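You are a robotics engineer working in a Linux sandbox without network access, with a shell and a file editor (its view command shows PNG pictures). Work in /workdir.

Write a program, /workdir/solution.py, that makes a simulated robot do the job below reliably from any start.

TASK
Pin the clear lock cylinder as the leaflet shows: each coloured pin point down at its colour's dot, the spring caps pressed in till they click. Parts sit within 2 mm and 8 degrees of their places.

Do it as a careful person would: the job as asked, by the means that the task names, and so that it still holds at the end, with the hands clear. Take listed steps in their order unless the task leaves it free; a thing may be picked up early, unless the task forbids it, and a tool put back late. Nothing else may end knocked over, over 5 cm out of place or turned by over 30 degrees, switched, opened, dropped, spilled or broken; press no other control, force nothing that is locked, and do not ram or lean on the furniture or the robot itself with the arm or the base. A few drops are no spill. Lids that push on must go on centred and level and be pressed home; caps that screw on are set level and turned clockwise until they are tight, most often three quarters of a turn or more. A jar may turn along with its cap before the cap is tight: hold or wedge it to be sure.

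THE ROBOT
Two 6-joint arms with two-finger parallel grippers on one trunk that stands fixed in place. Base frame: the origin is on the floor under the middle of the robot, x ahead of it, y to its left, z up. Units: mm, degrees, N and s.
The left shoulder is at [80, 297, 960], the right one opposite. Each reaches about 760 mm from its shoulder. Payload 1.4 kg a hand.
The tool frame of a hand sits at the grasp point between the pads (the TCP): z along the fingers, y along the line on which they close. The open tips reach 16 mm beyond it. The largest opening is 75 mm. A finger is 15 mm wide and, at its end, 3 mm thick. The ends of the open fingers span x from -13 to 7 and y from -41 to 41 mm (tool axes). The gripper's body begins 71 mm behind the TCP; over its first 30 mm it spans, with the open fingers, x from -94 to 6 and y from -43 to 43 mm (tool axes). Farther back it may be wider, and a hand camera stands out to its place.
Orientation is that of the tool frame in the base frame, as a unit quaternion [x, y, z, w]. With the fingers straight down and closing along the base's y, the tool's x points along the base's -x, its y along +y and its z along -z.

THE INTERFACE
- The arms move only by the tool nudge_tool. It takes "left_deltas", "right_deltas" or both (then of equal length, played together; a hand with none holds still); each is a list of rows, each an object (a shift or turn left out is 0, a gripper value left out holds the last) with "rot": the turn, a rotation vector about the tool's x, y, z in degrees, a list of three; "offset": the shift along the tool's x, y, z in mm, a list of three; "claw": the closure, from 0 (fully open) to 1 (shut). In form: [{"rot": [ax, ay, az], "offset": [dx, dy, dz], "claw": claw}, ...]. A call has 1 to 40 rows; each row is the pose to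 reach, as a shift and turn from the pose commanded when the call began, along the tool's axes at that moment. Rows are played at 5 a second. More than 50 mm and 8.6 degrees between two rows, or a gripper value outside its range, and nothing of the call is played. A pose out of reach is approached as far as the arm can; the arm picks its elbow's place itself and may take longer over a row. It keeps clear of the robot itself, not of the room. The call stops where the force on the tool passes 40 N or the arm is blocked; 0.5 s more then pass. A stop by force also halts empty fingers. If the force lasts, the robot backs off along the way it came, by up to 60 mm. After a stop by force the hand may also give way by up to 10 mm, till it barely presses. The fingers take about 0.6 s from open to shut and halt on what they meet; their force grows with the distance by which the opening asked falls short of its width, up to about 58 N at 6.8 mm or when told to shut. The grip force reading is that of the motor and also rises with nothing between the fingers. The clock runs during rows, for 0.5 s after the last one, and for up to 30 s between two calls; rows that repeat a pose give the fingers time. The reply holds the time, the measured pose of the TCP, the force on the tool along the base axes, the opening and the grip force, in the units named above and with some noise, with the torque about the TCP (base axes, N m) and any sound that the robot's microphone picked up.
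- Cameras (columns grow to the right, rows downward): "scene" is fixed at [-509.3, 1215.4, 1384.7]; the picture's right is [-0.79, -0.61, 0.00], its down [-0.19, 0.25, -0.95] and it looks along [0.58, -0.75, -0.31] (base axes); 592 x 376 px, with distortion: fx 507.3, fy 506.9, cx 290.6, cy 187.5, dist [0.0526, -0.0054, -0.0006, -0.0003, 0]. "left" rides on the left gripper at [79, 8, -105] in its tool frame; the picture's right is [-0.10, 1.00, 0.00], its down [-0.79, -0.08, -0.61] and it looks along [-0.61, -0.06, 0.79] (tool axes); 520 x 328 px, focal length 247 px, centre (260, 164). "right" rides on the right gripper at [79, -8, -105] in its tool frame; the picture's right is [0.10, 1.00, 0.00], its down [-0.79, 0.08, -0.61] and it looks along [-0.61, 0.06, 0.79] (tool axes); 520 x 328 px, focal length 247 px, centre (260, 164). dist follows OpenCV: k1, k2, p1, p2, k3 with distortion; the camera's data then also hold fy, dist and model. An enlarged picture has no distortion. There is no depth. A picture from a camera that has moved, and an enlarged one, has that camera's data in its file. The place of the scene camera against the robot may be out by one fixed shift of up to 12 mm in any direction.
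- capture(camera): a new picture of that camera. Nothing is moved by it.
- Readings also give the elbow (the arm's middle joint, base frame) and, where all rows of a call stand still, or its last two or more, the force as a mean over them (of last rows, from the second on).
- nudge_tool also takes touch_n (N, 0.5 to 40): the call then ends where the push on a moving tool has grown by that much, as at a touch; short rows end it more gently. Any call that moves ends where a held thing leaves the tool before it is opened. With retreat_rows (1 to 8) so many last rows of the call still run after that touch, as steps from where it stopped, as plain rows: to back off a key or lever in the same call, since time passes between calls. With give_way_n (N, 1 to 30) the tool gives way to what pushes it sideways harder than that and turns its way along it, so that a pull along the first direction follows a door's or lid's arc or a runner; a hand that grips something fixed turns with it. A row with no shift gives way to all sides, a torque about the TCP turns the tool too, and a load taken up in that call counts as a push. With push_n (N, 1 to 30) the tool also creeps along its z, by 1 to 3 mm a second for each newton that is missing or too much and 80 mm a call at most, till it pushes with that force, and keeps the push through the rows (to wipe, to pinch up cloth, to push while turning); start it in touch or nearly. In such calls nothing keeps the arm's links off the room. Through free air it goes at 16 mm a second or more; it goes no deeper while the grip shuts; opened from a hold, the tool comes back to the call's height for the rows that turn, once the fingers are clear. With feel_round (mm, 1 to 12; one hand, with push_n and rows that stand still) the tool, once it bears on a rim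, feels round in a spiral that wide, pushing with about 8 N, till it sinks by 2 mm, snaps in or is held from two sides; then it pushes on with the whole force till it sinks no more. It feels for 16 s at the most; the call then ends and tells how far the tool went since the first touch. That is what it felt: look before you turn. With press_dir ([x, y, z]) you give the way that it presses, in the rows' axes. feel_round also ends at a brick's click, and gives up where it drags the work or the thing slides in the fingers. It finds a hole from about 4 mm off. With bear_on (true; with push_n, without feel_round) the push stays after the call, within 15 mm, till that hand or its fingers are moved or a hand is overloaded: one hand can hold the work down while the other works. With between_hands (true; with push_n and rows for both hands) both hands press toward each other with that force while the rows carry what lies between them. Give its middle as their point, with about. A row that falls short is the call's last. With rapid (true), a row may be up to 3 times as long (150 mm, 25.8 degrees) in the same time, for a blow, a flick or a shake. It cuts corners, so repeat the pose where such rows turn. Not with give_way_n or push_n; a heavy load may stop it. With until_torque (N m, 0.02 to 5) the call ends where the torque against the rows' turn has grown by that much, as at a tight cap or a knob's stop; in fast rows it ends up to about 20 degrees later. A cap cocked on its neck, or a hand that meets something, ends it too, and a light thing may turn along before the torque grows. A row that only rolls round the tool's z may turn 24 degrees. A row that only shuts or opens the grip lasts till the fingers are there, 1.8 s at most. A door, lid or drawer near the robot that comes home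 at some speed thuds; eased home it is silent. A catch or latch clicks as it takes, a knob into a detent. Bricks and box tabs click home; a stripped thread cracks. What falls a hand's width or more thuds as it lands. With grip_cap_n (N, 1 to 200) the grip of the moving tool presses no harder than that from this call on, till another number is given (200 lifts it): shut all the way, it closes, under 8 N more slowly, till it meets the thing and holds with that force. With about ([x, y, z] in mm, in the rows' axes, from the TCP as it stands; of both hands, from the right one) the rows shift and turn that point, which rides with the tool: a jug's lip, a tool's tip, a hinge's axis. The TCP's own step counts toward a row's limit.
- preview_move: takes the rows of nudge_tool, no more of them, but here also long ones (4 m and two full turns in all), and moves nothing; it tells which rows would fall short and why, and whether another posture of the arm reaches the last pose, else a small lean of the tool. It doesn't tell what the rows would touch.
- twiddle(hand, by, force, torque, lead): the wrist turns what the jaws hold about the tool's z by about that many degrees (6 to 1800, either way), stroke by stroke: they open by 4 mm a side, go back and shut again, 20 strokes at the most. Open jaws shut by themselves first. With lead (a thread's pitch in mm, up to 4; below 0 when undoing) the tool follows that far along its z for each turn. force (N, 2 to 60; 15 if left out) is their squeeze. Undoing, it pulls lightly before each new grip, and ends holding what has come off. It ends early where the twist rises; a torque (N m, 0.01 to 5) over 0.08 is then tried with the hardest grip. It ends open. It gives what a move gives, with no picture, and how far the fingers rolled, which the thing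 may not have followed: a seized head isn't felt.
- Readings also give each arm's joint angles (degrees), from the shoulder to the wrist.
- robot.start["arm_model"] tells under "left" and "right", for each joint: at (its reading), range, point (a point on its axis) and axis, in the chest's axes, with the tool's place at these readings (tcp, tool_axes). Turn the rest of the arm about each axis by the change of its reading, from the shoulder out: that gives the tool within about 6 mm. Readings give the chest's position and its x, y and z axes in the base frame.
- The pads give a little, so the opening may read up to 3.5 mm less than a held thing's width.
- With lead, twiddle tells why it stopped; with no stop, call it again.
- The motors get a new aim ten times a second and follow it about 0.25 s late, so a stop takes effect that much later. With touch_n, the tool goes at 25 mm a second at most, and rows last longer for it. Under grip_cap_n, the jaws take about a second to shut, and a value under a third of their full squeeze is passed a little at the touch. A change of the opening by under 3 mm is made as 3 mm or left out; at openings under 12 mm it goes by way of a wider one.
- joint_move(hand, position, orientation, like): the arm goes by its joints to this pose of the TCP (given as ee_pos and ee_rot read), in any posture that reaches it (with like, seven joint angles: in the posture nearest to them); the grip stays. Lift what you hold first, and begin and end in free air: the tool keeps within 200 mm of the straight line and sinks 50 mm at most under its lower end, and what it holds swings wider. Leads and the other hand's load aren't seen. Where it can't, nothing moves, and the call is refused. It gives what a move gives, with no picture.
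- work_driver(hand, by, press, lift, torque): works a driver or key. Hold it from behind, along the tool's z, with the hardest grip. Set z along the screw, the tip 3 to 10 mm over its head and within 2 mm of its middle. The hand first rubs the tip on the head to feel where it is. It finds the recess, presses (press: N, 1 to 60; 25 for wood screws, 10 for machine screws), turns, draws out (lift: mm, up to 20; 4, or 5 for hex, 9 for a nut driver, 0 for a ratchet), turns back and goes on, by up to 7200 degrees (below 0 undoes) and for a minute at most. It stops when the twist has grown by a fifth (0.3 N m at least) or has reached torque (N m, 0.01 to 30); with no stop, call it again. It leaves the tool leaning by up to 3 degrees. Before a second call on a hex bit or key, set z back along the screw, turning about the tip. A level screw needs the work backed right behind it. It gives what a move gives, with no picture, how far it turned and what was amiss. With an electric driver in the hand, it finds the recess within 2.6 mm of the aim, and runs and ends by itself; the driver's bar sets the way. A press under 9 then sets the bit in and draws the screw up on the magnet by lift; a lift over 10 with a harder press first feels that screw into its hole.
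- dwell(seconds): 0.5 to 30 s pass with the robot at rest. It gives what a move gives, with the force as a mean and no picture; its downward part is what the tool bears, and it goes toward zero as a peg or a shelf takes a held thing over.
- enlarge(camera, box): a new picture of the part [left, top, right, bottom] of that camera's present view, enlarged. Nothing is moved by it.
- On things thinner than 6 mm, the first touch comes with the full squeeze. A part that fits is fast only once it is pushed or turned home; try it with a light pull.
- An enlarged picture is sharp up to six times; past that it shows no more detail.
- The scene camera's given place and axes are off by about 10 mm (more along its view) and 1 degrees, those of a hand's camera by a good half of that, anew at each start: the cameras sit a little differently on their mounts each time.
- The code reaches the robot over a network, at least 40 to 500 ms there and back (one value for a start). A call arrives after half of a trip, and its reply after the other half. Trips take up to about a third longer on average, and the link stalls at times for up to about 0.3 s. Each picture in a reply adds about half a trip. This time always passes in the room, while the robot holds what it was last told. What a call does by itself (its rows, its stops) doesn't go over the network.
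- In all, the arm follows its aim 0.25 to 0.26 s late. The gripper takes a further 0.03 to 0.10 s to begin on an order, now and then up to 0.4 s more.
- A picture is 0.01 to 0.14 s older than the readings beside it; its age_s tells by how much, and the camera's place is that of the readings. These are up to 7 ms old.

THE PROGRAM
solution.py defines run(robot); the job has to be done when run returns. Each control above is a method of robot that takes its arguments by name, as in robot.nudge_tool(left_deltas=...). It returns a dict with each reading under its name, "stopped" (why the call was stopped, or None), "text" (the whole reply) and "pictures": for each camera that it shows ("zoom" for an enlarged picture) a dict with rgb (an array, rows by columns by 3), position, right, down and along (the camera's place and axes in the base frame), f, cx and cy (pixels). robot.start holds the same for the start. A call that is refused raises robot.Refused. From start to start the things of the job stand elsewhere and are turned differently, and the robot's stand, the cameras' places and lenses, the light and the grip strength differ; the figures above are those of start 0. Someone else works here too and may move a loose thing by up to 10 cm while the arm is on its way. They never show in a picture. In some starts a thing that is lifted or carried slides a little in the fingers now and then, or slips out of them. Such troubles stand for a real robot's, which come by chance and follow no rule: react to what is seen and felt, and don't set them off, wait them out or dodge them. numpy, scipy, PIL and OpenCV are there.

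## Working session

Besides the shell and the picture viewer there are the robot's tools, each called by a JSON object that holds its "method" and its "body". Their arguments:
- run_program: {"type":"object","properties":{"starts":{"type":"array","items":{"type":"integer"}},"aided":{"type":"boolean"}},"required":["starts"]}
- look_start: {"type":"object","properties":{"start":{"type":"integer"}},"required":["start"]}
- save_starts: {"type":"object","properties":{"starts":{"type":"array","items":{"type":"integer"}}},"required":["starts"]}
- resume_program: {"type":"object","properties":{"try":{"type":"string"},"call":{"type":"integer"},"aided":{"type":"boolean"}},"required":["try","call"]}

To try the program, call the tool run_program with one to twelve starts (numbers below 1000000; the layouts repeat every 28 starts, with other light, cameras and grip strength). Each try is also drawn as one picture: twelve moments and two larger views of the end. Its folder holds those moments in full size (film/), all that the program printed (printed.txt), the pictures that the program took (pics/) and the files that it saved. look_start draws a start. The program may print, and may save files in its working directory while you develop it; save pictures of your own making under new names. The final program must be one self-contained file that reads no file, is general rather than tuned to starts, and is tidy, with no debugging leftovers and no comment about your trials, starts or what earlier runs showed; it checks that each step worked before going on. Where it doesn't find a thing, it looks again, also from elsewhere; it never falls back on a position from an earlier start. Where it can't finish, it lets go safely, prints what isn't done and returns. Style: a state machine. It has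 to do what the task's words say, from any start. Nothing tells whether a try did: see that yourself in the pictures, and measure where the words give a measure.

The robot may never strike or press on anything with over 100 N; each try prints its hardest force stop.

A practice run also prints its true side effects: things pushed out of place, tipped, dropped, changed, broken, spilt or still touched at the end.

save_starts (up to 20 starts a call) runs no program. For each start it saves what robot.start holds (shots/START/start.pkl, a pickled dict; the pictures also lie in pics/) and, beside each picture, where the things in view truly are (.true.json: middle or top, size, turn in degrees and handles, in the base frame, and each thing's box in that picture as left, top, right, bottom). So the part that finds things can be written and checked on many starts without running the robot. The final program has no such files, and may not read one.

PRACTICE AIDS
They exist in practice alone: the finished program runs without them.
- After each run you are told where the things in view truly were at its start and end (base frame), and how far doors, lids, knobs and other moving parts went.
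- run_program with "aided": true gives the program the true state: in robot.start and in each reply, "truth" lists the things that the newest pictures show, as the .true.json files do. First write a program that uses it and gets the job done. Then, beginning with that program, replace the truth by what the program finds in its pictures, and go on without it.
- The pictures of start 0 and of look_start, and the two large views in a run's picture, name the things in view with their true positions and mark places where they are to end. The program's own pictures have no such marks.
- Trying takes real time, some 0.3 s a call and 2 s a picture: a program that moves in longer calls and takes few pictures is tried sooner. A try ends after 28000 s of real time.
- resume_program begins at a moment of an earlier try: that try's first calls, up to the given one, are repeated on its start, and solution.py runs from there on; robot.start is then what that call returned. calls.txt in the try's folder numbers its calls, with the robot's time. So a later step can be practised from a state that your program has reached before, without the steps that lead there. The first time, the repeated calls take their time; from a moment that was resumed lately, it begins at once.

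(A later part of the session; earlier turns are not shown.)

```bash
cd /workdir; cat src/g_plan.py; cat src/dev.py; cat ex/full.py ex/cal.py my/b.sh
```

```text
# ---------------------------------------------------------------- choosing grips and viewpoints

Grip = collections.namedtuple('Grip', 'frame width cost')
Stand = collections.namedtuple('Stand', 'cost tool gap')
Plan = collections.namedtuple('Plan', 'cost arm grip pick site')
EASY, HOPELESS = 14, 70                     # costs of plans


def pinch(axes, on_part, on_pads):
    """The tool's pose that brings a point between the pads to a point of the part."""
    return pose(axes, np.subtract(on_part, axes @ on_pads))


def core_grips():
    for tilt, lean in itertools.product(range(0, 60, 10), range(-40, 41, 8)):
        for way, z, width, cost in ((90, 140, 56, 5), (90, 144, 56, 7), (90, 104, 49.4, 0),
                                    (90, 85, 49.4, 0), (-90, 75, 49.4, 0)):
            yield Grip(pinch(ALONG_BORE.T @ attitude(way, tilt, lean), z * EZ, (-3, 0, 2)), width,
                       cost + abs(tilt - 35) / 20 + abs(lean) / 20)


def key_grips():
    """Aslant over the bow, one finger on the key's shoulder."""
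    shoulder = np.array([0, 12.3, KEY_SHOULDER])
    for slant, tilt, shallow in itertools.product((30, 35, 40), range(15, 55, 5), range(4)):
        axes = ALONG_BORE.T @ attitude(0, tilt, slant)
        width = (shoulder - BOW) @ axes[:, 1] + BOW_R
        yield Grip(pinch(axes, shoulder, (-1, width / 2, 9 + shallow)), width, 2 + 2 * shallow + abs(tilt - 25) / 20)


def small_grips(kind):
    """Across the upper end, from end to end, and for a cap also by its spring."""
    top, width = PROFILES[kind][-1][0], 2 * PROFILES[kind][-2][1]
    ways = [(tilt, 0, top - down, 0, width, (5 - min(down, 5))**2 / 5 + abs(tilt - 25) / 25)
            for tilt in range(-110, 151, 5) for down in (1, 3, 5, 8)[:4 - (kind == 'cap')]]
    ways += [(0, lean, top / 2, aside, top, 3 + abs(aside)) for lean in (-90, 90) for aside in (0, -4, 4)]
    if kind == 'cap':
        ways += [(side * tilt, 0, z, 0, 10.2, 2) for side in (-1, 1) for tilt in (70, 90, 110) for z in (7, 12)]
    for (tilt, lean, z, aside, across, cost), shallow in itertools.product(ways, (0, 2, 4)):
        yield Grip(pinch(attitude(0, tilt, lean), z * EZ, (1, aside, 9 + shallow)), across, cost + shallow)
    if kind != 'cap':
        # A leaning hand reaches farthest, but its upper finger needs a deep hold.
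        for tilt, side, lean, down in itertools.product(range(30, 61, 5), (-1, 1), (20, 30, 35, 40), (4, 6)):
            yield Grip(pinch(attitude(0, tilt, side * lean), (top - down) * EZ, (1, 0, 9)), width + 4,
                       lean / 2 + 2 * (6 - down))


@functools.cache
def grips(kind):
    """The ways to hold a part, as tool poses in its frame."""
    return list(core_grips() if kind == 'core' else key_grips() if kind == 'key' else small_grips(kind))


@functools.cache
def settled_grips(kind):
    """The same ways, as they are once the pads have turned the part square."""
    return [grip._replace(frame=inv(squared(Part(kind, inv(grip.frame))).frame)) for grip in grips(kind)]


SPINS = np.array([pose(turn([0, 0, a])) for a in range(0, 360, 10)])


class Site:
    """Where a part is taken or let go: its poses there (one will do), and the way in and out."""

    def __init__(self, name, frames, approach, costs=0, hole=None):
        self.name, self.frames, self.approach = name, np.array(frames), np.array(approach)
        self.costs, self.hole = np.array(costs), hole
        self.stands = {}

    def tools(self, arm, holds):
        """The tool's poses, and what they cost, for each of a stack of holds on the part."""
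        tools, costs = self.frames @ holds[:, None], self.costs
        if self.name == 'hole':
            sink = sink_of(holds)[:, None]
            tools[..., 2, 3] -= sink
            costs = costs + np.where(sink > 5, (10 - sink)**2 / 3, np.inf)
        return tools, costs + posture_cost(arm, tools, self.approach)

    def stand(self, arm, grip, rods):
        """The best pose and opening of the hand here, for one grip."""
        key = arm, grip.frame.tobytes()
        if key not in self.stands:
            (tools,), (costs,) = self.tools(arm, grip.frame[None])
            self.stands[key] = best_stand(tools, costs, self.approach, grip.width, rods)
        return self.stands[key]

    def release(self, arm, grip, rods):
        """The stand for letting go; a little above the mat where the fingertips would touch it first."""
        for height in (0, 2, 4, 7, 12) if self.name == 'mat' else (0,):
            raised = Site(self.name, shifted(self.frames, height * EZ), self.approach, self.costs)
            stand = raised.stand(arm, grip, rods)
            if stand.tool is not None:
                return stand
        raise Trouble(f'the {arm.held.kind} cannot be put in place as it is held')


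def mouth_of(hole):
    """The mouth of a chamber or, counting on from those, of a hole in the caps' rack."""
    if hole < len(CHAMBERS):
        return Lock.to_kit((LOCK_X, CHAMBERS[hole], LOCK_TOP))
    return np.array([*RACK[hole - len(CHAMBERS)], RACK_Z], float)


def seat_of(kind, short=0):
    """The pose of core or key when it is so many millimetres short of home."""
    return Lock.frame @ pose(ALONG_BORE, SEATED[kind] - short * EY)


def hole_site(hole):
    return Site('hole', shifted(SPINS, mouth_of(hole)), 24 * EZ, hole=hole)


def bore_site(kind):
    """Core and key are carried in only so far; the fingers push them the rest of the way."""
    shorts = dict(core=(50, 68), key=(6, 14))[kind]
    return Site('bore', [seat_of(kind, short) for short in shorts],
                (TRAVEL[kind] + 14 - shorts[0]) * seat_of(kind)[:3, 2], (0, 1))


def site_of(part):
    """The place where a part is; a driver may be taken by either end."""
    if not part.small:
        return Site('mat', [part.frame], 45 * EZ)
    ways = [part] + [part.reversed()] * (part.kind == 'driver')
    return Site('mat', np.vstack([way.frame @ SPINS for way in ways]), 30 * EZ)


def free_places(kind, rods, count, rng):
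    """Poses in which a part could lie on the mat with room all round it, its grips facing up."""
    spots = rng.uniform((BOARD[0] + 45, BOARD[2] + 45, 0), (BOARD[1] - 45, BOARD[3] - 45, 0), (3000, 3))
    middles, axes = resting(kind, spots, rng.uniform(-np.pi, np.pi, len(spots)), 1)
    length, radius = PROFILES[kind][-1]
    line = middles[:, None] + np.linspace(-.5, .5, 7)[:, None] * length * axes[:, None]
    line[..., 2] = MAT_Z + radius + 8
    room = clearance(np.dstack([line, np.zeros(line.shape[:2])]), rods, FIXTURES[:-1], far=50)
    free = (room > radius + 12) & (terrain(line) == MAT_Z).all(1)
    frames = np.array([Part.at(kind, *place).frame for place in zip(middles[free], axes[free][:count])])
    return frames.reshape(-1, 4, 4) @ pose(turn(-90 * EZ * (kind != 'core')))


def stood_up(frames):
    """Upright poses on the mat in place of lying ones."""
    return np.array([pose(at=(*frame[:2, 3], MAT_Z)) for frame in frames]).reshape(-1, 4, 4)


def refuge(kind, rods, rng):
    """Where a held part can be put down: the key in its stand, any other on the mat."""
    if kind == 'key':
        return Site('mat', [pose(ALONG_BORE, STOWED[kind])], 45 * EZ)
    frames = free_places(kind, rods, 200 if kind == 'core' else 30, rng)
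    if kind != 'core':
        frames = np.vstack([frame @ SPINS[::3] for frame in (*frames, *stood_up(frames))])
    return Site('mat', frames, 40 * EZ)


def reach_of(grip):
    """How far a small part that stands upright reaches below the fingers."""
    balls = carried(grip, hand_balls(0)[:16])
    return (balls[..., 2] - balls[..., 3]).min(-1)


def sink_of(grip):
    """How deep into a hole the part is taken before it is let go."""
    return np.minimum(reach_of(grip) - 1.5, 10)


def posture_cost(arm, tools, approach):
    """For a stack of poses, each reached by a straight approach: infinite where out of reach."""
    cost = 0
    for share in (0, 1):
        q = arm.solve(shifted(tools, share * approach))
        room = np.minimum(joint_room(q), np.nan_to_num(q[..., 2] - 22) / 2)
        cost = cost + np.where(room > 3, np.maximum(14 - room, 0)**2 / 30
                               + (q[..., 0] / 62)**8 + (q[..., 4] / 40)**2 + (q[..., 5] / 90)**2, np.inf)
    for tool in arm.shunned:
        alike = np.interp((tools * tool)[..., :3, :3].sum((-1, -2)), (2.7, 3), (0, 1))
        cost = cost + 10 * alike * (norm((tools - tool)[..., :3, 3]) < 45)
    return cost


def backed(tools, height):
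    """Poses drawn back upward in the pads' own plane, so that the fingers clear what is between them."""
    tools = tools.copy()
    tools[..., :3, 3] += height * unit(EZ - tools[..., 2:3, 1] * tools[..., :3, 1])
    return tools


def opened(tools, by):
    """Poses raised so that the lower finger, opened by so much, is no lower than when shut."""
    tools = tools.copy()
    tools[..., 2, 3] += by / 2 * np.abs(tools[..., 2, 1])
    return tools


def best_stand(tools, costs, approach, width, rods):
    """The cheapest of the tool's poses once crowding is counted, with the opening to use.

    What lies right under the fingertips crowds them less than what stands beside them.
    """
    hopeful = np.argsort(costs)[:min(40, np.isfinite(costs).sum())]
    best = Stand(np.inf, None, None)
    for spare, extra in ((10, 0), (6, 3)) if width else ((0, 0),):
        if len(hopeful) and costs.min() + extra < best.cost:
            gap, there = min(width + spare, FULL_GAP), opened(tools[hopeful], spare * (width < 45))
            sweep = np.array([shifted(there, share * approach) for share in (0, .3, 1)]
                             + [backed(there, height) for height in (3, .4 * approach[2], approach[2])])
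            lowest, *others = clearance(carried(sweep, hand_balls(gap)), rods, far=6)
            room = np.min([np.maximum(lowest, 2.5 * lowest), *others], 0)
            total = costs[hopeful] + extra + np.interp(room, (-.81, -.8, .5, 1.5, 3, 5), (1e9, 40, 13, 6, 2, 0))
            if total.min() < min(best.cost, 1e3):
                best = Stand(total.min(), tools[hopeful[total.argmin()]], gap)
    return best


def best_plan(arms, kind, source, target, rods, limit):
    """The cheapest way to take a part from site to site, if there is one under the limit."""
    def postures(site, ways):
        holds = np.array([grip.frame for grip in ways])
        return np.array([site.tools(arm, holds)[1].min(1, initial=np.inf) for arm in arms])

    taken, settled, best = grips(kind), settled_grips(kind), None
    first, second = postures(source, taken), postures(target, settled)
    least = first + second + [grip.cost for grip in taken]
    for which, k in zip(*np.unravel_index(np.argsort(least, None), least.shape)):
        if least[which, k] >= limit - .5:
            break
        arm, grip = arms[which], taken[k]
        pick = source.stand(arm, grip, rods)
        if grip.cost + pick.cost + second[which, k] < limit:
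            cost = grip.cost + pick.cost + target.stand(arm, settled[k], rods).cost
            if cost < limit:
                best, limit = Plan(cost, arm, grip, pick, target), cost
    return best


def relay_plan(arms, kind, source, target, rods, limit, rng):
    """A plan to lay a part down where it can be taken better; its cost is that of both legs."""
    best = None
    for attempt in range(100):
        places = free_places(kind, rods, 4 + 80 // (1 + attempt), rng)
        stops = Site('mat', stood_up(places) if kind == 'driver' and attempt % 4 < 2 else places, source.approach)
        onward = best_plan([arms[attempt % 2]], kind, stops, target, rods, min(limit, 25))
        if onward:
            stop = site_of(Part(kind, onward.pick.tool @ inv(onward.grip.frame)))
            first = best_plan(arms, kind, source, stop, rods, limit - onward.cost)
            if first:
                limit = first.cost + onward.cost
                best = first._replace(cost=limit)
        if best and best.cost < 3 * attempt + 12:
            break
    return best


def best_touch(arms, point, approach, rods):
    """An arm, a tool pose and a point of the shut fingers with which to press on a point."""
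    if approach[2]:
        pad, choices = (4.5, 0, FINGER_TIP), itertools.product(range(-60, 61, 10), range(5, 50, 5), [0])
    else:
        pad, choices = (-1, 4, 8), itertools.product((-15, 0, 15), range(0, 55, 5), range(0, 30, 5))
    choices = np.array(list(choices))
    tools = np.array([pinch(attitude(*choice), point, pad) for choice in choices])
    stands = {arm: best_stand(tools, posture_cost(arm, tools, approach) + np.abs(choices) @ (.02, .15, .05),
                              approach, 0, rods) for arm in arms}
    arm = min(arms, key=lambda arm: stands[arm].cost + 3 * (arm is not arms[0]))
    if stands[arm].tool is None:
        raise Trouble('no hand can press there')
    return arm, stands[arm].tool, np.array(pad)


@functools.cache
def glances():
    """Tool axes, each with a direction in the picture's free half and a share of the distance."""
    draws = np.random.default_rng(0).uniform((-170, -30, -45, -.6, -.42, .9),
                                             (170, 80, 45, .6, -.2, 1.5), (5000, 6))
    return (np.array([attitude(*draw[:3]) for draw in draws]),
            unit(np.c_[draws[:, 3:5], np.ones(len(draws))]), draws[:, 5])


def viewpoint(arm, point, distance, fault, rods, room=18):
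    """Joint readings from which the camera sees a point; fault(eyes) rates the camera's places."""
    axes, sights, shares = glances()
    eyes = point - np.einsum('nij,nj->ni', axes @ arm.lens[:3, :3], sights) * shares[:, None] * distance
    tools = np.tile(np.eye(4), (len(axes), 1, 1))
    tools[:, :3, :3], tools[:, :3, 3] = axes, eyes - axes @ arm.lens[:3, 3]
    q = arm.solve(tools)
    cost = fault(eyes) + 20 * shares + np.abs(q - arm.q).max(1) / 12 + (q[:, 4] / 25)**2
    fit = (joint_room(q) > 5) & (q[:, 2] > 35) & (q[:, 2] < 150) & (tools[:, 2, 3] > 70)
    order = np.nonzero(fit)[0][np.argsort(cost[fit])]
    for some in np.array_split(order, 1 + len(order) // 40) if len(order) else []:
        free = clearance(carried(tools[some], hand_balls(arm.gap)), rods, far=room + 1) > room
        if free.any():
            return q[some[free.argmax()]]
    raise Trouble(f'the {arm.name} camera finds no place to look from')


def vantages(arms, spots, weights, count, rng):
    """Arms and joint readings from which, taken together, the spots are seen best from above."""
    options = []
    for arm in arms:
        draws = rng.uniform((-140, -30, -20, -230, -480), (140, 15, 20, 100, 510), (3000, 5))
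        tools = np.array([pose(attitude(*draw[:3]), (*draw[3:], 180)) for draw in draws])
        tools = tools[clearance(carried(tools, hand_balls(0)), boxes=()) > 25]
        q = arm.solve(tools)
        view = copy.deepcopy(arm.wide)
        view.hide([apply(inv(arm.lens), hull) for hull in hand_hulls(0, 4)])
        for k in np.nonzero((joint_room(q) > 5) & (q[:, 2] > 40) & (q[:, 2] < 140))[0]:
            view.camera = tools[k] @ arm.lens
            seen = view.shows(view.project(spots), 15) & ~screened(spots, view.eye, [RACK_BLOCK])
            options.append((arm, q[k], view.eye, seen * unit(view.eye - spots)[:, 2]**4))
    chosen = []
    for _ in range(count):
        best = max(options, key=lambda option: weights @ option[3])
        weights = weights * (1 - .6 * best[3])
        options = [option for option in options if norm(option[2] - best[2]) > 90]
        chosen.append(best)
    return [option[:2] for option in sorted(chosen, key=lambda o: (o[0].name, o[1][5] > 0, o[2][1]))]
# ---- development harness (not part of the final program)
import sys as _sys, pickle as _pk, time as _tm, os as _os, traceback as _tb
np.set_printoptions(precision=2,suppress=True,linewidth=220)
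cv2.setNumThreads(1)
class Rec:
    def __init__(s,robot):
        s._r=robot;s.start=robot.start;s.Refused=robot.Refused;s.n=0;s.truth=robot.start.get('truth');s._f=open('log.pk','wb');s.t=0;s.views=[];s.TR={};s._v=open('views.pk','wb')
        _pk.dump(('start',{},robot.start),s._f)
    def __getattr__(s,name):
        if name.startswith('_'): raise AttributeError(name)
        def f(**k):
            s.n+=1
            try: r=getattr(s._r,name)(**k)
            except s.Refused as e: print('#%d REFUSED'%s.n,name,e);raise
            s.truth=r.get('truth',s.truth);s.t=r.get('time',s.t)
            for t in r.get('truth') or []: s.TR[t['name'],tuple(t['centre'])]=dict(t,n=s.n)
            _pk.dump((name,k,{**r,'pictures':{}}),s._f)
            if name!='preview_move' and (r['stopped'] or 'short by' in r['text']): print('#%d STOP'%s.n,r['stopped'],[l for l in r['text'].split('\n') if 'short' in l])
            for l in r['text'].split('\n'):
                if 'sound' in l or 'heard' in l: print('#%d'%s.n,l)
            return r
        return f
def dev(main):
    def run(robot):
        out=_sys.stdout;_sys.stdout=open('out.txt','w',buffering=1);t=_tm.time();global R;R=Rec(robot)
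        try: main(R)
        except Exception: _tb.print_exc(file=_sys.stdout);print('CRASH',_tb.format_exc()[-80:],file=out)
        while R.views: _flush()
        print('calls',R.n,'real %.0f cpu %.0f'%(_tm.time()-t,_tm.process_time()));R._f.close();_sys.stdout=out
    return run
def D(*a): print('#%d'%R.n,*[round(float(x),2) if isinstance(x,(float,np.floating)) else x for x in a])
def save(name,obj): _pk.dump(obj,open(name+'.pkl','wb'))
def vd(v): return dict(v.__dict__)
def _st(a): return {k:(vd(v) if k=='wide' else (v.kind,v.frame) if k=='held' and v else v) for k,v in a.__dict__.items() if k not in('robot','other')}
def ckpt(name,arms,extra=None): save('ck_'+name,([_st(a) for a in arms],extra,R.n));D('CKPT',name)
def restore(path):
    st,extra,R.n=_pk.load(open(path,'rb'));arms=[]
    for d in st:
        a=Arm.__new__(Arm);a.__dict__.update(d);a.robot=R;w=View.__new__(View);w.__dict__.update(d['wide']);a.wide=w;a.__dict__.pop('droop',None);a.held=None if d['held'] is None else Part(*d['held']);a.note(a.reply);arms.append(a)
    arms[0].other,arms[1].other=arms[::-1]
    return arms,extra
def draw(name,views,parts):
    ims=[]
    for v in views:
        im=v.rgb[:,:,::-1].copy()
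        for p in parts:
            P=apply(p.frame,p.edges(apply(inv(p.frame),v.eye))[:,0]);px=v.project(P)
            for q in px[v.shows(px)]: cv2.circle(im,tuple(np.rint(q*16).astype(int).tolist()),10,(0,255,0),-1,cv2.LINE_AA,4)
        ims.append(im[::-1,::-1])
    cv2.imwrite('d_%03d_%s.jpg'%(R.n,name),np.hstack(ims))
_vo=Arm.view_of
def _view_of(self,picture):
    v=_vo(self,picture);R.views.append((R.n,self.name,self.gap,v))
    while len(R.views)>8: _flush()
    return v
def _flush():
    n,name,gap,v=R.views.pop(0);d=vd(v);d.update(n=n,arm=name,gap=gap,rgb=cv2.imencode('.png',v.rgb,[cv2.IMWRITE_PNG_COMPRESSION,1])[1],free=cv2.imencode('.png',v.free)[1]);_pk.dump(d,R._v);R._v.flush()
Arm.view_of=_view_of
_fc=fit_camera;_M=[0]
def fit_camera(*a,**k):
    r=_fc(*a,**k);_M[0]=r[2];return r
_loc=Arm.locate
def _locate(self,*a,**k):
    b=self.tool();ok=_loc(self,*a,**k);D('  loc',self.name,'OK' if ok else 'FAIL',_M[0],-self.miss(b,(0,0,10))[:3].round(1),'lock',np.r_[(Lock.to_kit(LOCK_MIDDLE)-LOCK_MIDDLE)[:2],turn_of(Lock.frame)[2]].round(1));return ok
Arm.locate=_locate
# ---- job logging and checkpoints
import io as _io
class _P(_pk.Pickler):
    def persistent_id(s,o):
        if isinstance(o,Rec): return 'R'
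        if isinstance(o,type) and globals().get(o.__name__) is o and o.__name__ in('Arm','View','Part','Site','Grip','Stand','Plan','Job'): return o.__name__
class _U(_pk.Unpickler):
    def persistent_load(s,i): return globals().get(i)
def jload(path):
    j,n,name,Lock.frame=_U(open(path,'rb')).load()
    return j,n,name
def resume(d,n):
    import glob
    j,R.n,name=jload(sorted(glob.glob('/workdir/runs/%s/ck/%04d_*'%(d,n)))[0]);D('RESUMED',d,name);return j,getattr(j,name)
def _pd(p): return '%s(%.1f,%.1f,%.1f %s)'%(p.kind,*p.middle,'h%d t%d'%(heading(p.axis),angle(p.axis,EZ)) if p.small else turn_of(p.frame[:3,:3]@ALONG_BORE.T).round(1))
def _state(name):
    f=getattr(Job,name)
    def g(self):
        _os.makedirs('ck',exist_ok=True);R.k=R.__dict__.get('k',0)+1
        with open('ck/%04d_%03d_%s'%(R.n,R.k,name),'wb') as o: _P(o).dump((self,R.n,name,Lock.frame))
        D('==',name,'t=%.0f'%R.t);r=f(self)
        if name in('choose','rescue') and r==self.approach:
            p=self.plan;D('PLAN',_pd(self.part),p.arm.name,p.site.name,p.site.hole,'cost',p.cost,p.grip.cost,p.pick.cost,'w',p.grip.width,p.pick.gap,'z',p.grip.frame[:3,2].round(2),p.arm.solve(p.pick.tool).round())
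        if name=='survey': D('LOOSE',dict(self.missing()),' '.join(map(_pd,self.loose)))
        if name=='read_dots': D(self.dots)
        return r
    g.__name__=name;setattr(Job,name,g)
for _n in 'wake survey read_dots rescue choose approach grasp carry lay_down slide_in push_home check_seat drop_in press inspect recover finish straighten tamp shove'.split():
    if hasattr(Job,_n): _state(_n)
_bf=best_fit
def best_fit(part,fit,guesses,good):
    S=[]
    def f(*a):
        r=fit(*a);S.append(r[1]);return r
    p,sh=_bf(part,f,guesses,good);D('  fit',sh,'(%.2f %d)'%(S[0],len(S)),_pd(p),'d',(p.middle-part.middle).round(1),turn_of(inv(part.frame)@p.frame).round(1));return p,sh
_sil=seen_in_lock
def seen_in_lock(part,views):
    f=Part.fit;S=[]
    def g(*a,**k):
        r=f(*a,**k);S.append(r);return r
    Part.fit=g;r=_sil(part,views);Part.fit=f;D('  inlock',r,S[0][1],_pd(S[0][0]));return r
_cf=confirm
def confirm(part,views,rods):
    p=_cf(part,views,rods);draw('pre_'+part.kind+('' if p else '_FAIL'),views,[p or part])
    if p and p.small: D('  discord',discord(views,p.kind,p.middle[None],p.axis))
    return p
_fh=fit_in_hand
def fit_in_hand(held,tool,views):
    p=_fh(held,tool,views);draw('hand_'+held.kind+('' if p else '_FAIL'),views,[Part(held.kind,tool@(p or held).frame)]);return p
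def _mv(name):
    f=getattr(Arm,name)
    def g(self,*a,**k):
        r=f(self,*a,**k)
        if self.knows_fingers:
            if self.held: p=self.load();w=('tip',p.tip.round(1),(np.degrees(p.axis[:2]) if p.small else turn_of(p.frame[:3,:3]@ALONG_BORE.T)).round(1))
            else: w=('pad',apply(self.tool(),(0,0,12)).round(1))
            if name in('trim','glide') and not self.held: w+=('miss',self.miss(a[0],(0,0,12)).round(1))
            D('   ',name,*w,'F',self.reply[self.name+'_ft_force'],'gap',self.gap)
        return r
    setattr(Arm,name,g)
for _n in('glide','trim','lean','grip'): _mv(_n)
_dc=dot_colours
def dot_colours(v):
    r=_dc(v);D('dots',r);return r
_fl=find_leaflet
def find_leaflet(v):
    r=_fl(v);D('leaflet',None if r is None else (r[:2,3],turn_of(r)[2].round()));return r
_sel=select
def select(c,wanted,known,least):
    r=_sel(c,wanted,known,least);D('SELECT',dict(wanted),least,' '.join('%s%d'%(p.kind[:3],100*s) for s,p in sorted(c,key=lambda e:-e[0]) if p in r));return r
@dev
def run(robot):
    j=Job(robot);j.run(j.wake)
_fk=Job.find_kit;_n=collections.Counter()
def _find(self,arm):
    _fk(self,arm);_n[arm.name]+=1
    if _n[arm.name]==1:
        cam=arm.camera();p=pose(at=(DOT_X,40,DOT_Z));bad=p@twist([0,0,0,1.5,4,1])@inv(p)@cam
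        k=arm.in_kit;arm.unlearn();arm.in_kit=shifted(k,bad[:3,3]-cam[:3,3]);arm.learn(bad,np.diag([10,10,10,300,300,300.]));D('INJECTED',arm.name)
Job.find_kit=_find
Job.survey=lambda s:None
@dev
def run(robot):
    j=Job(robot);j.run(j.wake)
#!/bin/bash
# b.sh ex/file.py ... : builds a development solution.py
cd /workdir
( for f in src/[a-h]_*.py src/dev.py "$@"; do cat $f; echo; echo; done ) > solution.py && python3 -m py_compile solution.py
```

```bash
cd /workdir; cat src/a_base.py; cat src/b_edges.py
```

```text
"""Pins the clear teaching lock cylinder: core, key, key pins, driver pins, spring caps.

All places are in the kit's frame: the origin lies on the bench under the middle of the
board, x points away from the robot, y to its left, z up (mm, degrees). Each hand finds
itself in that frame by fitting the kit's fixed edges to its camera's pictures.
"""
import collections
import copy
import functools
import itertools

import cv2
import numpy as np
from scipy.linalg import block_diag
from scipy.spatial.transform import Rotation

# ---------------------------------------------------------------- the kit

MAT_Z = 11
BOARD = (-160, 140, -300, 340)
BENCH_FRONT, BENCH_HEIGHT = -210, 740
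HOLDERS = [(x, y) for x in (-118, -60, 25, 83) for y in (185, 240, 295)]
HOLDER_Z = 19
RACK = [(-122, 118 - 42 * k) for k in range(6)]
RACK_Z = 38
LOCK_X, LOCK_FRONT, LOCK_BACK, LOCK_TOP = -5, -24.1, 104.1, 130.1
LOCK_MIDDLE = np.array([LOCK_X, 40, 0])
BORE_Z, BORE_R = 59, 25.1
CHAMBERS = [85 - 18 * k for k in range(6)]
DOT_X, DOT_Z = -47, 23.1
CRADLE_X, KEY_X = -105, 82
PIN_LENGTH = dict(red=19, yellow=22, green=25, orange=28, blue=31, purple=34)


def block(x, y, half_x, half_y, top, foot=0):
    return (x - half_x, y - half_y, foot, x + half_x, y + half_y, top)


HOLDER_BLOCKS = [block(x, y, 12, 12, HOLDER_Z) for x, y in HOLDERS]
RACK_BLOCK = block(-122, 13, 12, 117, RACK_Z)
POSTS = ([block(CRADLE_X + s * 28.7, y, 3.1, 5, 39) for s in (-1, 1) for y in (-242, -145)]
         + [block(KEY_X + s * 6.3, y, 3, 4, 40) for s in (-1, 1) for y in (-214, -110)])
PLINTH = block(LOCK_X, 40, 49.8, 79.7, 22.3)
TOWER = block(LOCK_X, 40, 13.1, 64.1, LOCK_TOP)

# ---------------------------------------------------------------- geometry

EX, EY, EZ = np.eye(3)
inv = np.linalg.inv


def norm(v):
    return np.linalg.norm(v, axis=-1)


def unit(v):
    v = np.asarray(v, float)
    return v / np.maximum(norm(v)[..., None], 1e-9)


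def turn(vector):
    return cv2.Rodrigues(np.radians(np.asarray(vector, float)))[0]


def turn_of(matrix):
    return np.degrees(Rotation.from_matrix(matrix[:3, :3]).as_rotvec())


def pose(rotation=np.eye(3), at=(0, 0, 0)):
    frame = np.eye(4)
    frame[:3, :3], frame[:3, 3] = rotation, at
    return frame


def twist(six):
    return pose(turn(six[3:]), six[:3])


def shifted(frame, by):
    return pose(at=by) @ frame


def apply(frame, points):
    return np.asarray(points) @ frame[:3, :3].T + frame[:3, 3]


def swing(a, b):
    """The least rotation that takes direction a to direction b."""
    axis = np.cross(a, b)
    return turn(unit(axis) * np.degrees(np.arctan2(norm(axis), np.dot(a, b))))


def angle(a, b):
    return np.degrees(np.arccos(np.clip(np.dot(unit(a), unit(b)), -1, 1)))


def heading(v):
    return np.degrees(np.arctan2(v[1], v[0]))


def between(a, b, share):
    return pose(turn(share * turn_of(b[:3, :3] @ a[:3, :3].T)) @ a[:3, :3],
                a[:3, 3] + share * (b[:3, 3] - a[:3, 3]))


def attitude(azimuth, tilt=0, lean=0):
    """Tool axes: the camera faces the azimuth, the fingers tilt toward it and lean to its left."""
    return (turn([0, 0, azimuth]) @ turn([lean, 0, 0]) @ np.diag([-1., 1, -1])
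            @ turn([0, -tilt, 0]))


def ground(points):
    """The height of board or bench under each point."""
    flat = np.asarray(points)[..., :2]
    return MAT_Z * ((flat > BOARD[::2]) & (flat < BOARD[1::2])).all(-1)


class Lock:
    """The housing stands loose on the mat. Its frame is the kit's, moved as far as it has slid."""

    frame = pose()

    @classmethod
    def slid(cls, x, y, yaw):
        middle = pose(at=LOCK_MIDDLE)
        return cls.frame @ middle @ twist([x, y, 0, 0, 0, yaw]) @ inv(middle)

    @classmethod
    def to_kit(cls, points):
        return apply(cls.frame, points)

    @classmethod
    def from_kit(cls, points):
        return apply(inv(cls.frame), points)


# ---------------------------------------------------------------- arm kinematics

JOINT_LOW = np.array([-140, -85, 21, -85, -84, -114.])
JOINT_HIGH = np.array([140, 114, 170, 85, 84, 114.])
JOINT_AXIS = (2, 1, 1, 1, 2, 0)
JOINT_ZERO = (0, 0, 90, 0, 0, 0)
LINKS = ((0, 0, 0), (20, 0, 0), (0, 0, 264), (245, 0, 60), (74, 0, 0), (0, 0, 0))
FLANGE = pose(turn([0, 90, 0]), (166.3, 0, -44))
LINK_MASS = np.array([0, 1.47, .98, .47, .4, .7])
LINK_MIDDLE = ((0, 0, 0), (0, 0, 130), (120, 0, 55), (60, 0, 50), (35, 0, 0), (80, 0, 0))


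def link_frames(q):
    frame, frames = np.eye(4), []
    for value, axis, zero, link in zip(q, JOINT_AXIS, JOINT_ZERO, LINKS):
        frame = frame @ pose(turn(np.eye(3)[axis] * (value - zero)), link)
        frames.append(frame)
    return np.array(frames)


def forward(q):
    """The tool's pose, seen from the first joint's axis at shoulder height."""
    return link_frames(q)[-1] @ FLANGE


def inverse(tool):
    """Joint angles for one tool pose or a stack of them; NaN where out of reach."""
    flange = tool @ inv(FLANGE)
    wrist, axes = flange[..., :3, 3], flange[..., :3, :3]
    first = np.arctan2(wrist[..., 1], wrist[..., 0])
    cos, sin = np.cos(first)[..., None], np.sin(first)[..., None]
    out = cos * axes[..., 0, :] + sin * axes[..., 1, :]
    side = cos * axes[..., 1, :] - sin * axes[..., 0, :]
    pitch = np.arctan2(-axes[..., 2, 0], out[..., 0])
    reach = norm(wrist[..., :2]) - LINKS[1][0] - LINKS[4][0] * np.cos(pitch)
    rise = wrist[..., 2] + LINKS[4][0] * np.sin(pitch)
    upper, fore = norm(LINKS[2]), norm(LINKS[3])
    with np.errstate(invalid='ignore'):
        bend = np.arccos((reach**2 + rise**2 - upper**2 - fore**2) / (2 * upper * fore))
    second = np.arctan2(reach, rise) - np.arctan2(fore * np.sin(bend), upper + fore * np.cos(bend))
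    third = bend + np.arctan2(LINKS[3][2], LINKS[3][0])
    return np.degrees(np.stack([first, second, third, pitch - second - third + np.pi / 2,
                                np.arcsin(np.clip(side[..., 0], -1, 1)),
                                np.arctan2(-side[..., 2], side[..., 1])], -1))


def joint_room(q):
    """Degrees left to the nearest joint limit; negative where the pose can't be had."""
    return np.nan_to_num(np.minimum(q - JOINT_LOW, JOINT_HIGH - q), nan=-99).min(-1)


def gravity_torque(q):
    frames = link_frames(q)
    middles = np.einsum('nij,nj->ni', frames[:, :3, :3], LINK_MIDDLE) + frames[:, :3, 3]
    levers = np.einsum('ik,ikj->ij', np.triu(LINK_MASS), middles - frames[:, None, :3, 3])
    return (np.cross(levers, -9.81e-3 * EZ) * frames[np.arange(6), :3, JOINT_AXIS]).sum(1)


def jacobian(q, point=(0, 0, 0)):
    """Shift of a tool point and turn of the tool for one degree of each joint."""
    frames = link_frames(q)
    axes = frames[np.arange(6), :3, JOINT_AXIS]
    levers = apply(frames[-1] @ FLANGE, point) - frames[:, :3, 3]
    return np.vstack([np.radians(np.cross(axes, levers)).T, axes.T])


# ---------------------------------------------------------------- pictures and edge fitting


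class View:
    """One picture, with the camera's pose and the pixels that the hand hides."""

    def __init__(self, picture, camera=None, hidden=()):
        self.rgb = picture['rgb']
        self.f = picture['f']
        self.centre = np.array([picture['cx'], picture['cy']]) - .5
        self.size = np.array(self.rgb.shape[1::-1])
        self.camera = camera
        self.free = np.ones(self.rgb.shape[:2], np.uint8)
        self.hide(hidden)

    def hide(self, bodies):
        for body in bodies:
            hull = cv2.convexHull(np.clip(self.pixels(body), -2e4, 2e4).astype(np.int32))
            cv2.fillConvexPoly(self.free, hull, 0)

    @property
    def eye(self):
        return self.camera[:3, 3]

    def smooth(self):
        return cv2.GaussianBlur(self.rgb.astype(np.float32), (0, 0), .8)

    def pixels(self, local):
        return local[..., :2] / np.maximum(local[..., 2:], 1) * self.f + self.centre

    def project(self, points):
        return self.pixels((np.asarray(points) - self.eye) @ self.camera[:3, :3])

    def ray(self, pixel):
        flat = (np.asarray(pixel, float) - self.centre) / self.f
        return unit(np.concatenate([flat, np.ones_like(flat[..., :1])], -1) @ self.camera[:3, :3].T)

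    def at_height(self, pixel, z):
        ray = self.ray(pixel)
        return self.eye + ray * ((z - self.eye[2]) / np.minimum(ray[..., 2], -1e-3))[..., None]

    def scale(self, point):
        """Pixels to the millimetre at a point."""
        return self.f / np.maximum((np.asarray(point) - self.eye) @ self.camera[:3, 2], 1)

    def shows(self, pixel, margin=3):
        inside = ((pixel > margin) & (pixel < self.size - 1 - margin)).all(-1)
        index = np.clip(pixel, 0, self.size - 1).astype(int)
        return inside & (self.free[index[..., 1], index[..., 0]] > 0)


def joined(upper, lower):
    """Two pictures put together with their exposures matched, rows and columns swapped."""
    gain = np.sqrt(np.median((upper[-2:] + 1.) / (lower[:2] + 1.)))
    whole = np.clip(np.vstack([upper / gain, lower * gain]), 0, 255).astype(np.uint8)
    return np.ascontiguousarray(whole.swapaxes(0, 1))


def sample(image, pixels):
    pixels = np.asarray(pixels, np.float32)
    flat = pixels.reshape(-1, 2)
    padded = np.resize(flat, (len(flat) // 512 + 1, 512, 2))
    values = cv2.remap(image, padded, None, cv2.INTER_LINEAR, borderMode=cv2.BORDER_REPLICATE)
    values = values.reshape(-1, *image.shape[2:])[:len(flat)]
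    return values.reshape(*pixels.shape[:-1], *image.shape[2:])


def behind(points, eye, boxes):
    """Which points a box (low corner, high corner) hides from the eye."""
    boxes = np.asarray(boxes, float)
    way = (eye - points)[:, None] + 1e-9
    a = (boxes[:, :3] + .3 - points[:, None]) / way
    b = (boxes[:, 3:] - .3 - points[:, None]) / way
    near, far = np.minimum(a, b).max(2), np.maximum(a, b).min(2)
    return ((near < far) & (far > 0) & (near < 1)).any(1)


def behind_rods(points, eye, rods):
    """Which points a rod (middle, axis, half length, radius) hides from the eye."""
    if not len(rods):
        return np.zeros(len(points), bool)
    middle, axis, half, radius = map(np.array, zip(*rods))
    start, way = eye - middle, points - eye
    level, climb = (start * axis).sum(1), way @ axis.T + 1e-9
    a = (way**2).sum(1)[:, None] - climb**2
    b = way @ start.T - climb * level
    root = np.sqrt(np.maximum(b**2 - a * ((start**2).sum(1) - level**2 - radius**2), 0))
    ends = (-half - level) / climb, (half - level) / climb
    near = np.maximum((-b - root) / a, np.minimum(*ends))
    far = np.minimum((root - b) / a, np.maximum(*ends))
    return ((near < far) & (far > 0) & (near < 1)).any(1)


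class Edges:
    """Points on a model's edges: place, tangent, brighter side and the two faces' normals."""

    def __init__(self):
        self.rows = np.zeros((0, 5, 3))

    def add(self, points, tangents, faces, bright=(0, 0, 0)):
        new = np.stack(np.broadcast_arrays(points, unit(tangents), bright, faces[0], faces[-1]), 1)
        self.rows = np.concatenate([self.rows, new])

    def line(self, a, b, count, faces, bright=(0, 0, 0)):
        points = np.linspace(a, b, count + 2)[1:-1]
        self.add(points, np.subtract(b, a), faces, bright)

    def circle(self, middle, radius, normal, count, outside=0):
        a = np.arange(count)[:, None] * 2 * np.pi / count
        u = unit(np.cross(normal, (.3, .5, .8)))
        out = np.cos(a) * u + np.sin(a) * np.cross(normal, u)
        self.add(middle + radius * out, np.cross(normal, out), [normal], outside * out)

    def box(self, box, spacing, outside=0, uprights=0):
        x0, y0, _, x1, y1, z = box
        corners, sides = [(x0, y0), (x1, y0), (x1, y1), (x0, y1)], [-EY, EX, EY, -EX]
        for i in range(4):
            a, b = np.array([*corners[i], z]), np.array([*corners[i - 3], z])
            self.line(a, b, max(1, int(norm(a - b) / spacing)), [EZ, sides[i]], outside * sides[i])
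            if uprights:
                self.line([*corners[i], MAT_Z + 5], a, uprights, [sides[i - 1], sides[i]])

    def facing(self, eye):
        toward = eye - self.rows[:, :1]
        return self.rows[((toward * self.rows[:, 3:]).sum(2) > 0).any(1), :3]


def screened(points, eye, boxes=(*HOLDER_BLOCKS, RACK_BLOCK, *POSTS)):
    """Which points the lock or the board's fixtures hide from the eye."""
    housing = PLINTH, TOWER, block(LOCK_X, 40, 28, 63, 76)
    return behind(points, eye, boxes) | behind(Lock.from_kit(points), Lock.from_kit(eye), housing)


def board_edges():
    edges = Edges()
    edges.box((BOARD[0] + 2, BOARD[2] + 2, 0, BOARD[1] - 2, BOARD[3] - 2, MAT_Z), 12, 1)
    for box in HOLDER_BLOCKS:
        edges.box(box, 8, -1)
    for box in [RACK_BLOCK, *POSTS]:
        edges.box(box, 8, -1, 3)
    for x, y in HOLDERS:
        edges.circle((x, y, HOLDER_Z), 6.3, EZ, 10, 1)
    for x, y in RACK:
        edges.circle((x, y, RACK_Z), 6.2, EZ, 8, 1)
    return edges


def lock_edges():
    edges = Edges()
    edges.box(PLINTH, 12)
    edges.box(TOWER, 6)
    for y in CHAMBERS:
        edges.circle((DOT_X, y, DOT_Z), 5, EZ, 12, -1)
        edges.circle((LOCK_X, y, LOCK_TOP), 6.45, EZ, 12)
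    arc = np.radians(np.arange(5, 65, 9))[:, None]
    for x, side in ((TOWER[0], -EX), (TOWER[3], EX)):
        edges.line((x, LOCK_FRONT, LOCK_TOP - 2), (x, LOCK_BACK, LOCK_TOP - 2), 20, [side])
        out = np.cos(arc) * side + np.sin(arc) * EZ
        for y, end in ((LOCK_FRONT, -EY), (LOCK_BACK, EY)):
            foot, top = np.array([x, y, 92]), np.array([x, y, LOCK_TOP])
            edges.line(foot, top, 7, [end, side])
            edges.line(foot - 1.6 * end, top - 1.6 * end, 7, [-end, side])
            edges.add((LOCK_X, y, BORE_Z) + 34 * out, np.cross(EY, out), [end, out])
            edges.line((LOCK_X, y, 23) + 34 * side, (LOCK_X, y, BORE_Z) + 34 * side, 6, [end])
    for y, end in ((LOCK_FRONT, -EY), (LOCK_BACK, EY)):
        edges.circle((LOCK_X, y, BORE_Z), BORE_R, end, 24)
    return edges


BOARD_EDGES, LOCK_EDGES = board_edges(), lock_edges()


class Trace:
    """A rigid model's edges in one view. place(x) takes them into the camera's frame."""

    STEP = .5

    def __init__(self, view, image, rows, place, x):
        self.view, self.place = view, place
        frame = place(x)
        at = view.pixels(apply(frame, rows[:, 0]))
        seen = view.shows(at)
        rows, self.at = rows[seen], at[seen]
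        self.points = rows[:, 0]
        along = unit(view.pixels(apply(frame, rows[:, 0] + .1 * rows[:, 1])) - self.at)
        self.across, self.along = along[:, ::-1] * (1, -1), along
        bright = view.pixels(apply(frame, rows[:, 0] + .1 * rows[:, 2])) - self.at
        self.sign = np.sign((bright * self.across).sum(1)) * rows[:, 2].any(1)
        self.slopes = np.stack([self.offsets(x + .01 * e) / .01 for e in np.eye(len(x))], 1)
        self.image = image

    def offsets(self, x):
        moved = self.view.pixels(apply(self.place(x), self.points))
        return ((moved - self.at) * self.across).sum(1)

    def contrast(self, reach):
        """Edge strength across each point, from -reach to reach pixels."""
        steps = np.arange(-reach - self.STEP, reach + 1.1 * self.STEP, self.STEP)
        line = self.at[:, None] + self.across[:, None] * steps[:, None]
        values = sum(sample(self.image, line + k * self.along[:, None]) for k in (-1.2, 0, 1.2)) / 3
        strength = norm(values[:, 2:] - values[:, :-2])
        rising = values[:, 2:].max(2) - values[:, :-2].max(2)
        return strength * np.where(rising * self.sign[:, None] < 0, .1, 1)


def best_guess(contrast, slopes, spread, reach, draws=500):
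    """Searches the prior for the step that lays most points on edges."""
    rng = np.random.default_rng(0)
    ridge = np.maximum(contrast - .7 * cv2.blur(contrast, (17, 1)), 0)
    reward = (ridge / (ridge + 5)).astype(np.float32)
    pick = rng.permutation(len(slopes))[:260]
    reward, slopes = reward[pick], slopes[pick]
    root, rows = np.linalg.cholesky(spread), np.arange(len(pick))
    best = np.zeros((1, len(spread)))
    for width in (1, .5, .25, .12):
        tries = best[rng.integers(len(best), size=draws)]
        tries = np.vstack([best, tries + width * rng.normal(size=tries.shape)])
        blurred = cv2.GaussianBlur(reward, (0, 1), max(1, width * reach * .3), sigmaY=.1)
        index = np.rint((tries @ root.T @ slopes.T + reach) / Trace.STEP).astype(int)
        within = (index >= 0) & (index < reward.shape[1])
        score = (blurred[rows, np.clip(index, 0, reward.shape[1] - 1)] * within).mean(1)
        best = tries[np.argsort(.002 * (tries**2).sum(1) - score)[:12]]
    return root @ best[0]


def nearest_edges(contrast, reach):
    """For each point the offset of its edge and how much that edge counts."""
    steps = np.arange(contrast.shape[1]) * Trace.STEP - reach
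    left, middle, right = contrast[:, :-2], contrast[:, 1:-1], contrast[:, 2:]
    merit = np.sqrt(middle) * (middle >= left) * (middle > right) * np.exp(-(steps[1:-1] / reach)**2)
    rows, peak = np.arange(len(contrast)), merit.argmax(1)
    a, b, c = left[rows, peak], middle[rows, peak], right[rows, peak]
    fine = np.clip(.5 * (a - c) / np.minimum(a - 2 * b + c, -1e-6), -1, 1)
    return steps[peak + 1] + Trace.STEP * fine, np.clip((b - 3) / 10, 0, 1) * (merit.max(1) > 0)


def fit_edges(views, outline, place, spread, search=True, slack=.7):
    """Fits a model to edges in the views.

    x is the model's unknown step, with prior covariance spread; place(x, view) is the model's
    pose in the view's camera and outline(eye, x, view) its edges as seen from there.
    Returns x, the information that the pictures gave, and the share of points on edges.
    """
    x, images = np.zeros(len(spread)), [view.smooth() for view in views]

    def trace():
        traces = [Trace(view, image, outline(inv(place(x, view))[:3, 3], x, view),
                        lambda step, view=view: place(step, view), x)
                  for view, image in zip(views, images)]
        return traces, np.concatenate([t.slopes for t in traces])

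    traces, slopes = trace()
    if len(slopes) < 12:
        return x, np.zeros_like(spread), 0.
    doubt = np.percentile(np.sqrt((slopes @ spread * slopes).sum(1)), 80)
    if search and doubt > .8:
        reach = int(np.clip(3 * doubt, 3, 30))
        x = best_guess(np.concatenate([t.contrast(reach) for t in traces]), slopes, spread, reach)
    for reach in (4, 3, 2, 2):
        traces, slopes = trace()
        if len(slopes) < 12:
            return x, np.zeros_like(spread), 0.
        miss, trust = nearest_edges(np.concatenate([t.contrast(reach) for t in traces]), reach)
        step = np.zeros_like(x)
        for _ in range(3):
            left = miss - slopes @ step
            weight = trust / (1 + (left / (.5 * reach * slack))**2)**2 / slack**2
            information = slopes.T @ (slopes * weight[:, None])
            step = np.linalg.solve(information + inv(spread),
                                   slopes.T @ (weight * miss) - inv(spread) @ x)
        x = x + step
    return x, information, float(np.mean(np.sqrt(trust) * (np.abs(left) < 1.2 * slack)))


def fit_camera(views, camera, spread, rods=(), slip=.3):
    """Corrects a camera's pose by those edges of board and lock that the rods don't hide.

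    The lock may have slid by about slip mm. Returns what fit_edges does, and the lock's frame.
    """
    of_lock = [copy.copy(view) for view in views]

    def model(x, view):
        return Lock.slid(*x[6:]) if view in of_lock else pose()

    def place(x, view):
        return inv(camera @ twist(x[:6])) @ model(x, view)

    def outline(eye, x, view):
        rows = (LOCK_EDGES if view in of_lock else BOARD_EDGES).facing(eye)
        rows = rows[view.shows(view.pixels(apply(place(x, view), rows[:, 0])))]
        points, eye = apply(model(x, view), rows[:, 0]), apply(model(x, view), eye)
        return rows[~screened(points, eye) & ~behind_rods(points, eye, rods)]

    sliding = np.diag([slip, slip, slip / 2])**2
    x, both, share = fit_edges(views + of_lock, outline, place, block_diag(spread, sliding))
    information = both[:6, :6] - both[:6, 6:] @ np.linalg.solve(both[6:, 6:] + inv(sliding), both[6:, :6])
    return x[:6], information, share, Lock.slid(*x[6:])


def round_spots(view):
    """Small ellipses in a picture: column, row, long diameter, and whether dark inside."""
    value = cv2.resize(view.smooth().max(2), None, fx=2, fy=2, interpolation=cv2.INTER_CUBIC)
    found = []
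    for level in range(50, 240, 18):
        contours, nesting = cv2.findContours((value > level).astype(np.uint8), cv2.RETR_CCOMP,
                                             cv2.CHAIN_APPROX_NONE)
        for k, contour in enumerate(contours):
            if not 18 < len(contour) < 200:
                continue
            middle, axes, slant = cv2.fitEllipse(contour)
            if not 4 < min(axes) > max(axes) / 4:
                continue
            radii = norm((contour[:, 0] - middle) @ turn([0, 0, slant])[:2, :2] * 2 / axes)
            if np.abs(radii - 1).max() * min(axes) < 2.4:
                found.append((*(np.array(middle) - .5) / 2, max(axes) / 2, nesting[0, k, 3] >= 0))
    found, spots = np.array(found).reshape(-1, 4), []
    while len(found):
        same = norm(found[:, :2] - found[0, :2]) < 2
        if same.sum() > 1:
            spots.append(np.median(found[same], 0))
        found = found[~same]
    return np.array(spots).reshape(-1, 4)


MARKS = np.array([(x, y, HOLDER_Z) for x, y in HOLDERS] + [(x, y, RACK_Z) for x, y in RACK]
                 + [(DOT_X, y, DOT_Z) for y in CHAMBERS], float)
MARK_IS_HOLE = MARKS[:, 0] != DOT_X


def find_kit(view):
    """The camera's pose from the kit's holes and dots, given only its rough height and slope."""
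    spots, guesses = round_spots(view), {}
    alike = (spots[:, 3:] == MARK_IS_HOLE)
    loose = np.diag(1 / np.array([30, 30, 30, 4, 4, 4.])**2)
    for spot, mark in zip(*np.nonzero(alike)):
        start = shifted(view.camera, MARKS[mark] - view.at_height(spots[spot, :2], MARKS[mark, 2]))
        if not 7 < spots[spot, 2] * apply(inv(start), MARKS[mark])[2] / view.f < 18:
            continue
        x = np.zeros(6)
        for reach in (8, 8, 6, 4, 2):
            at, *moved = [view.pixels(apply(inv(start @ twist(x + .01 * e)), MARKS))
                          for e in np.eye(7, 6, -1)]
            i, j = np.nonzero(alike & (norm(spots[:, None, :2] - at) < reach))
            if len(i) < 3:
                break
            slopes = ((np.stack(moved, -1) - at[..., None]) / .01)[j].reshape(-1, 6)
            x = x + np.linalg.solve(slopes.T @ slopes + loose,
                                    slopes.T @ (spots[i, :2] - at[j]).ravel() - loose @ x)
        if len(i) >= 7:
            guesses[tuple(i), tuple(j)] = start @ twist(x)
    best, best_share = None, .45
    for pairs in sorted(guesses, key=lambda pairs: -len(pairs[0]))[:4]:
        x, _, share, _ = fit_camera([view], guesses[pairs], np.diag([2, 2, 2, .4, .4, .4])**2)
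        if share > best_share:
            best, best_share = guesses[pairs] @ twist(x), share
    return best
```

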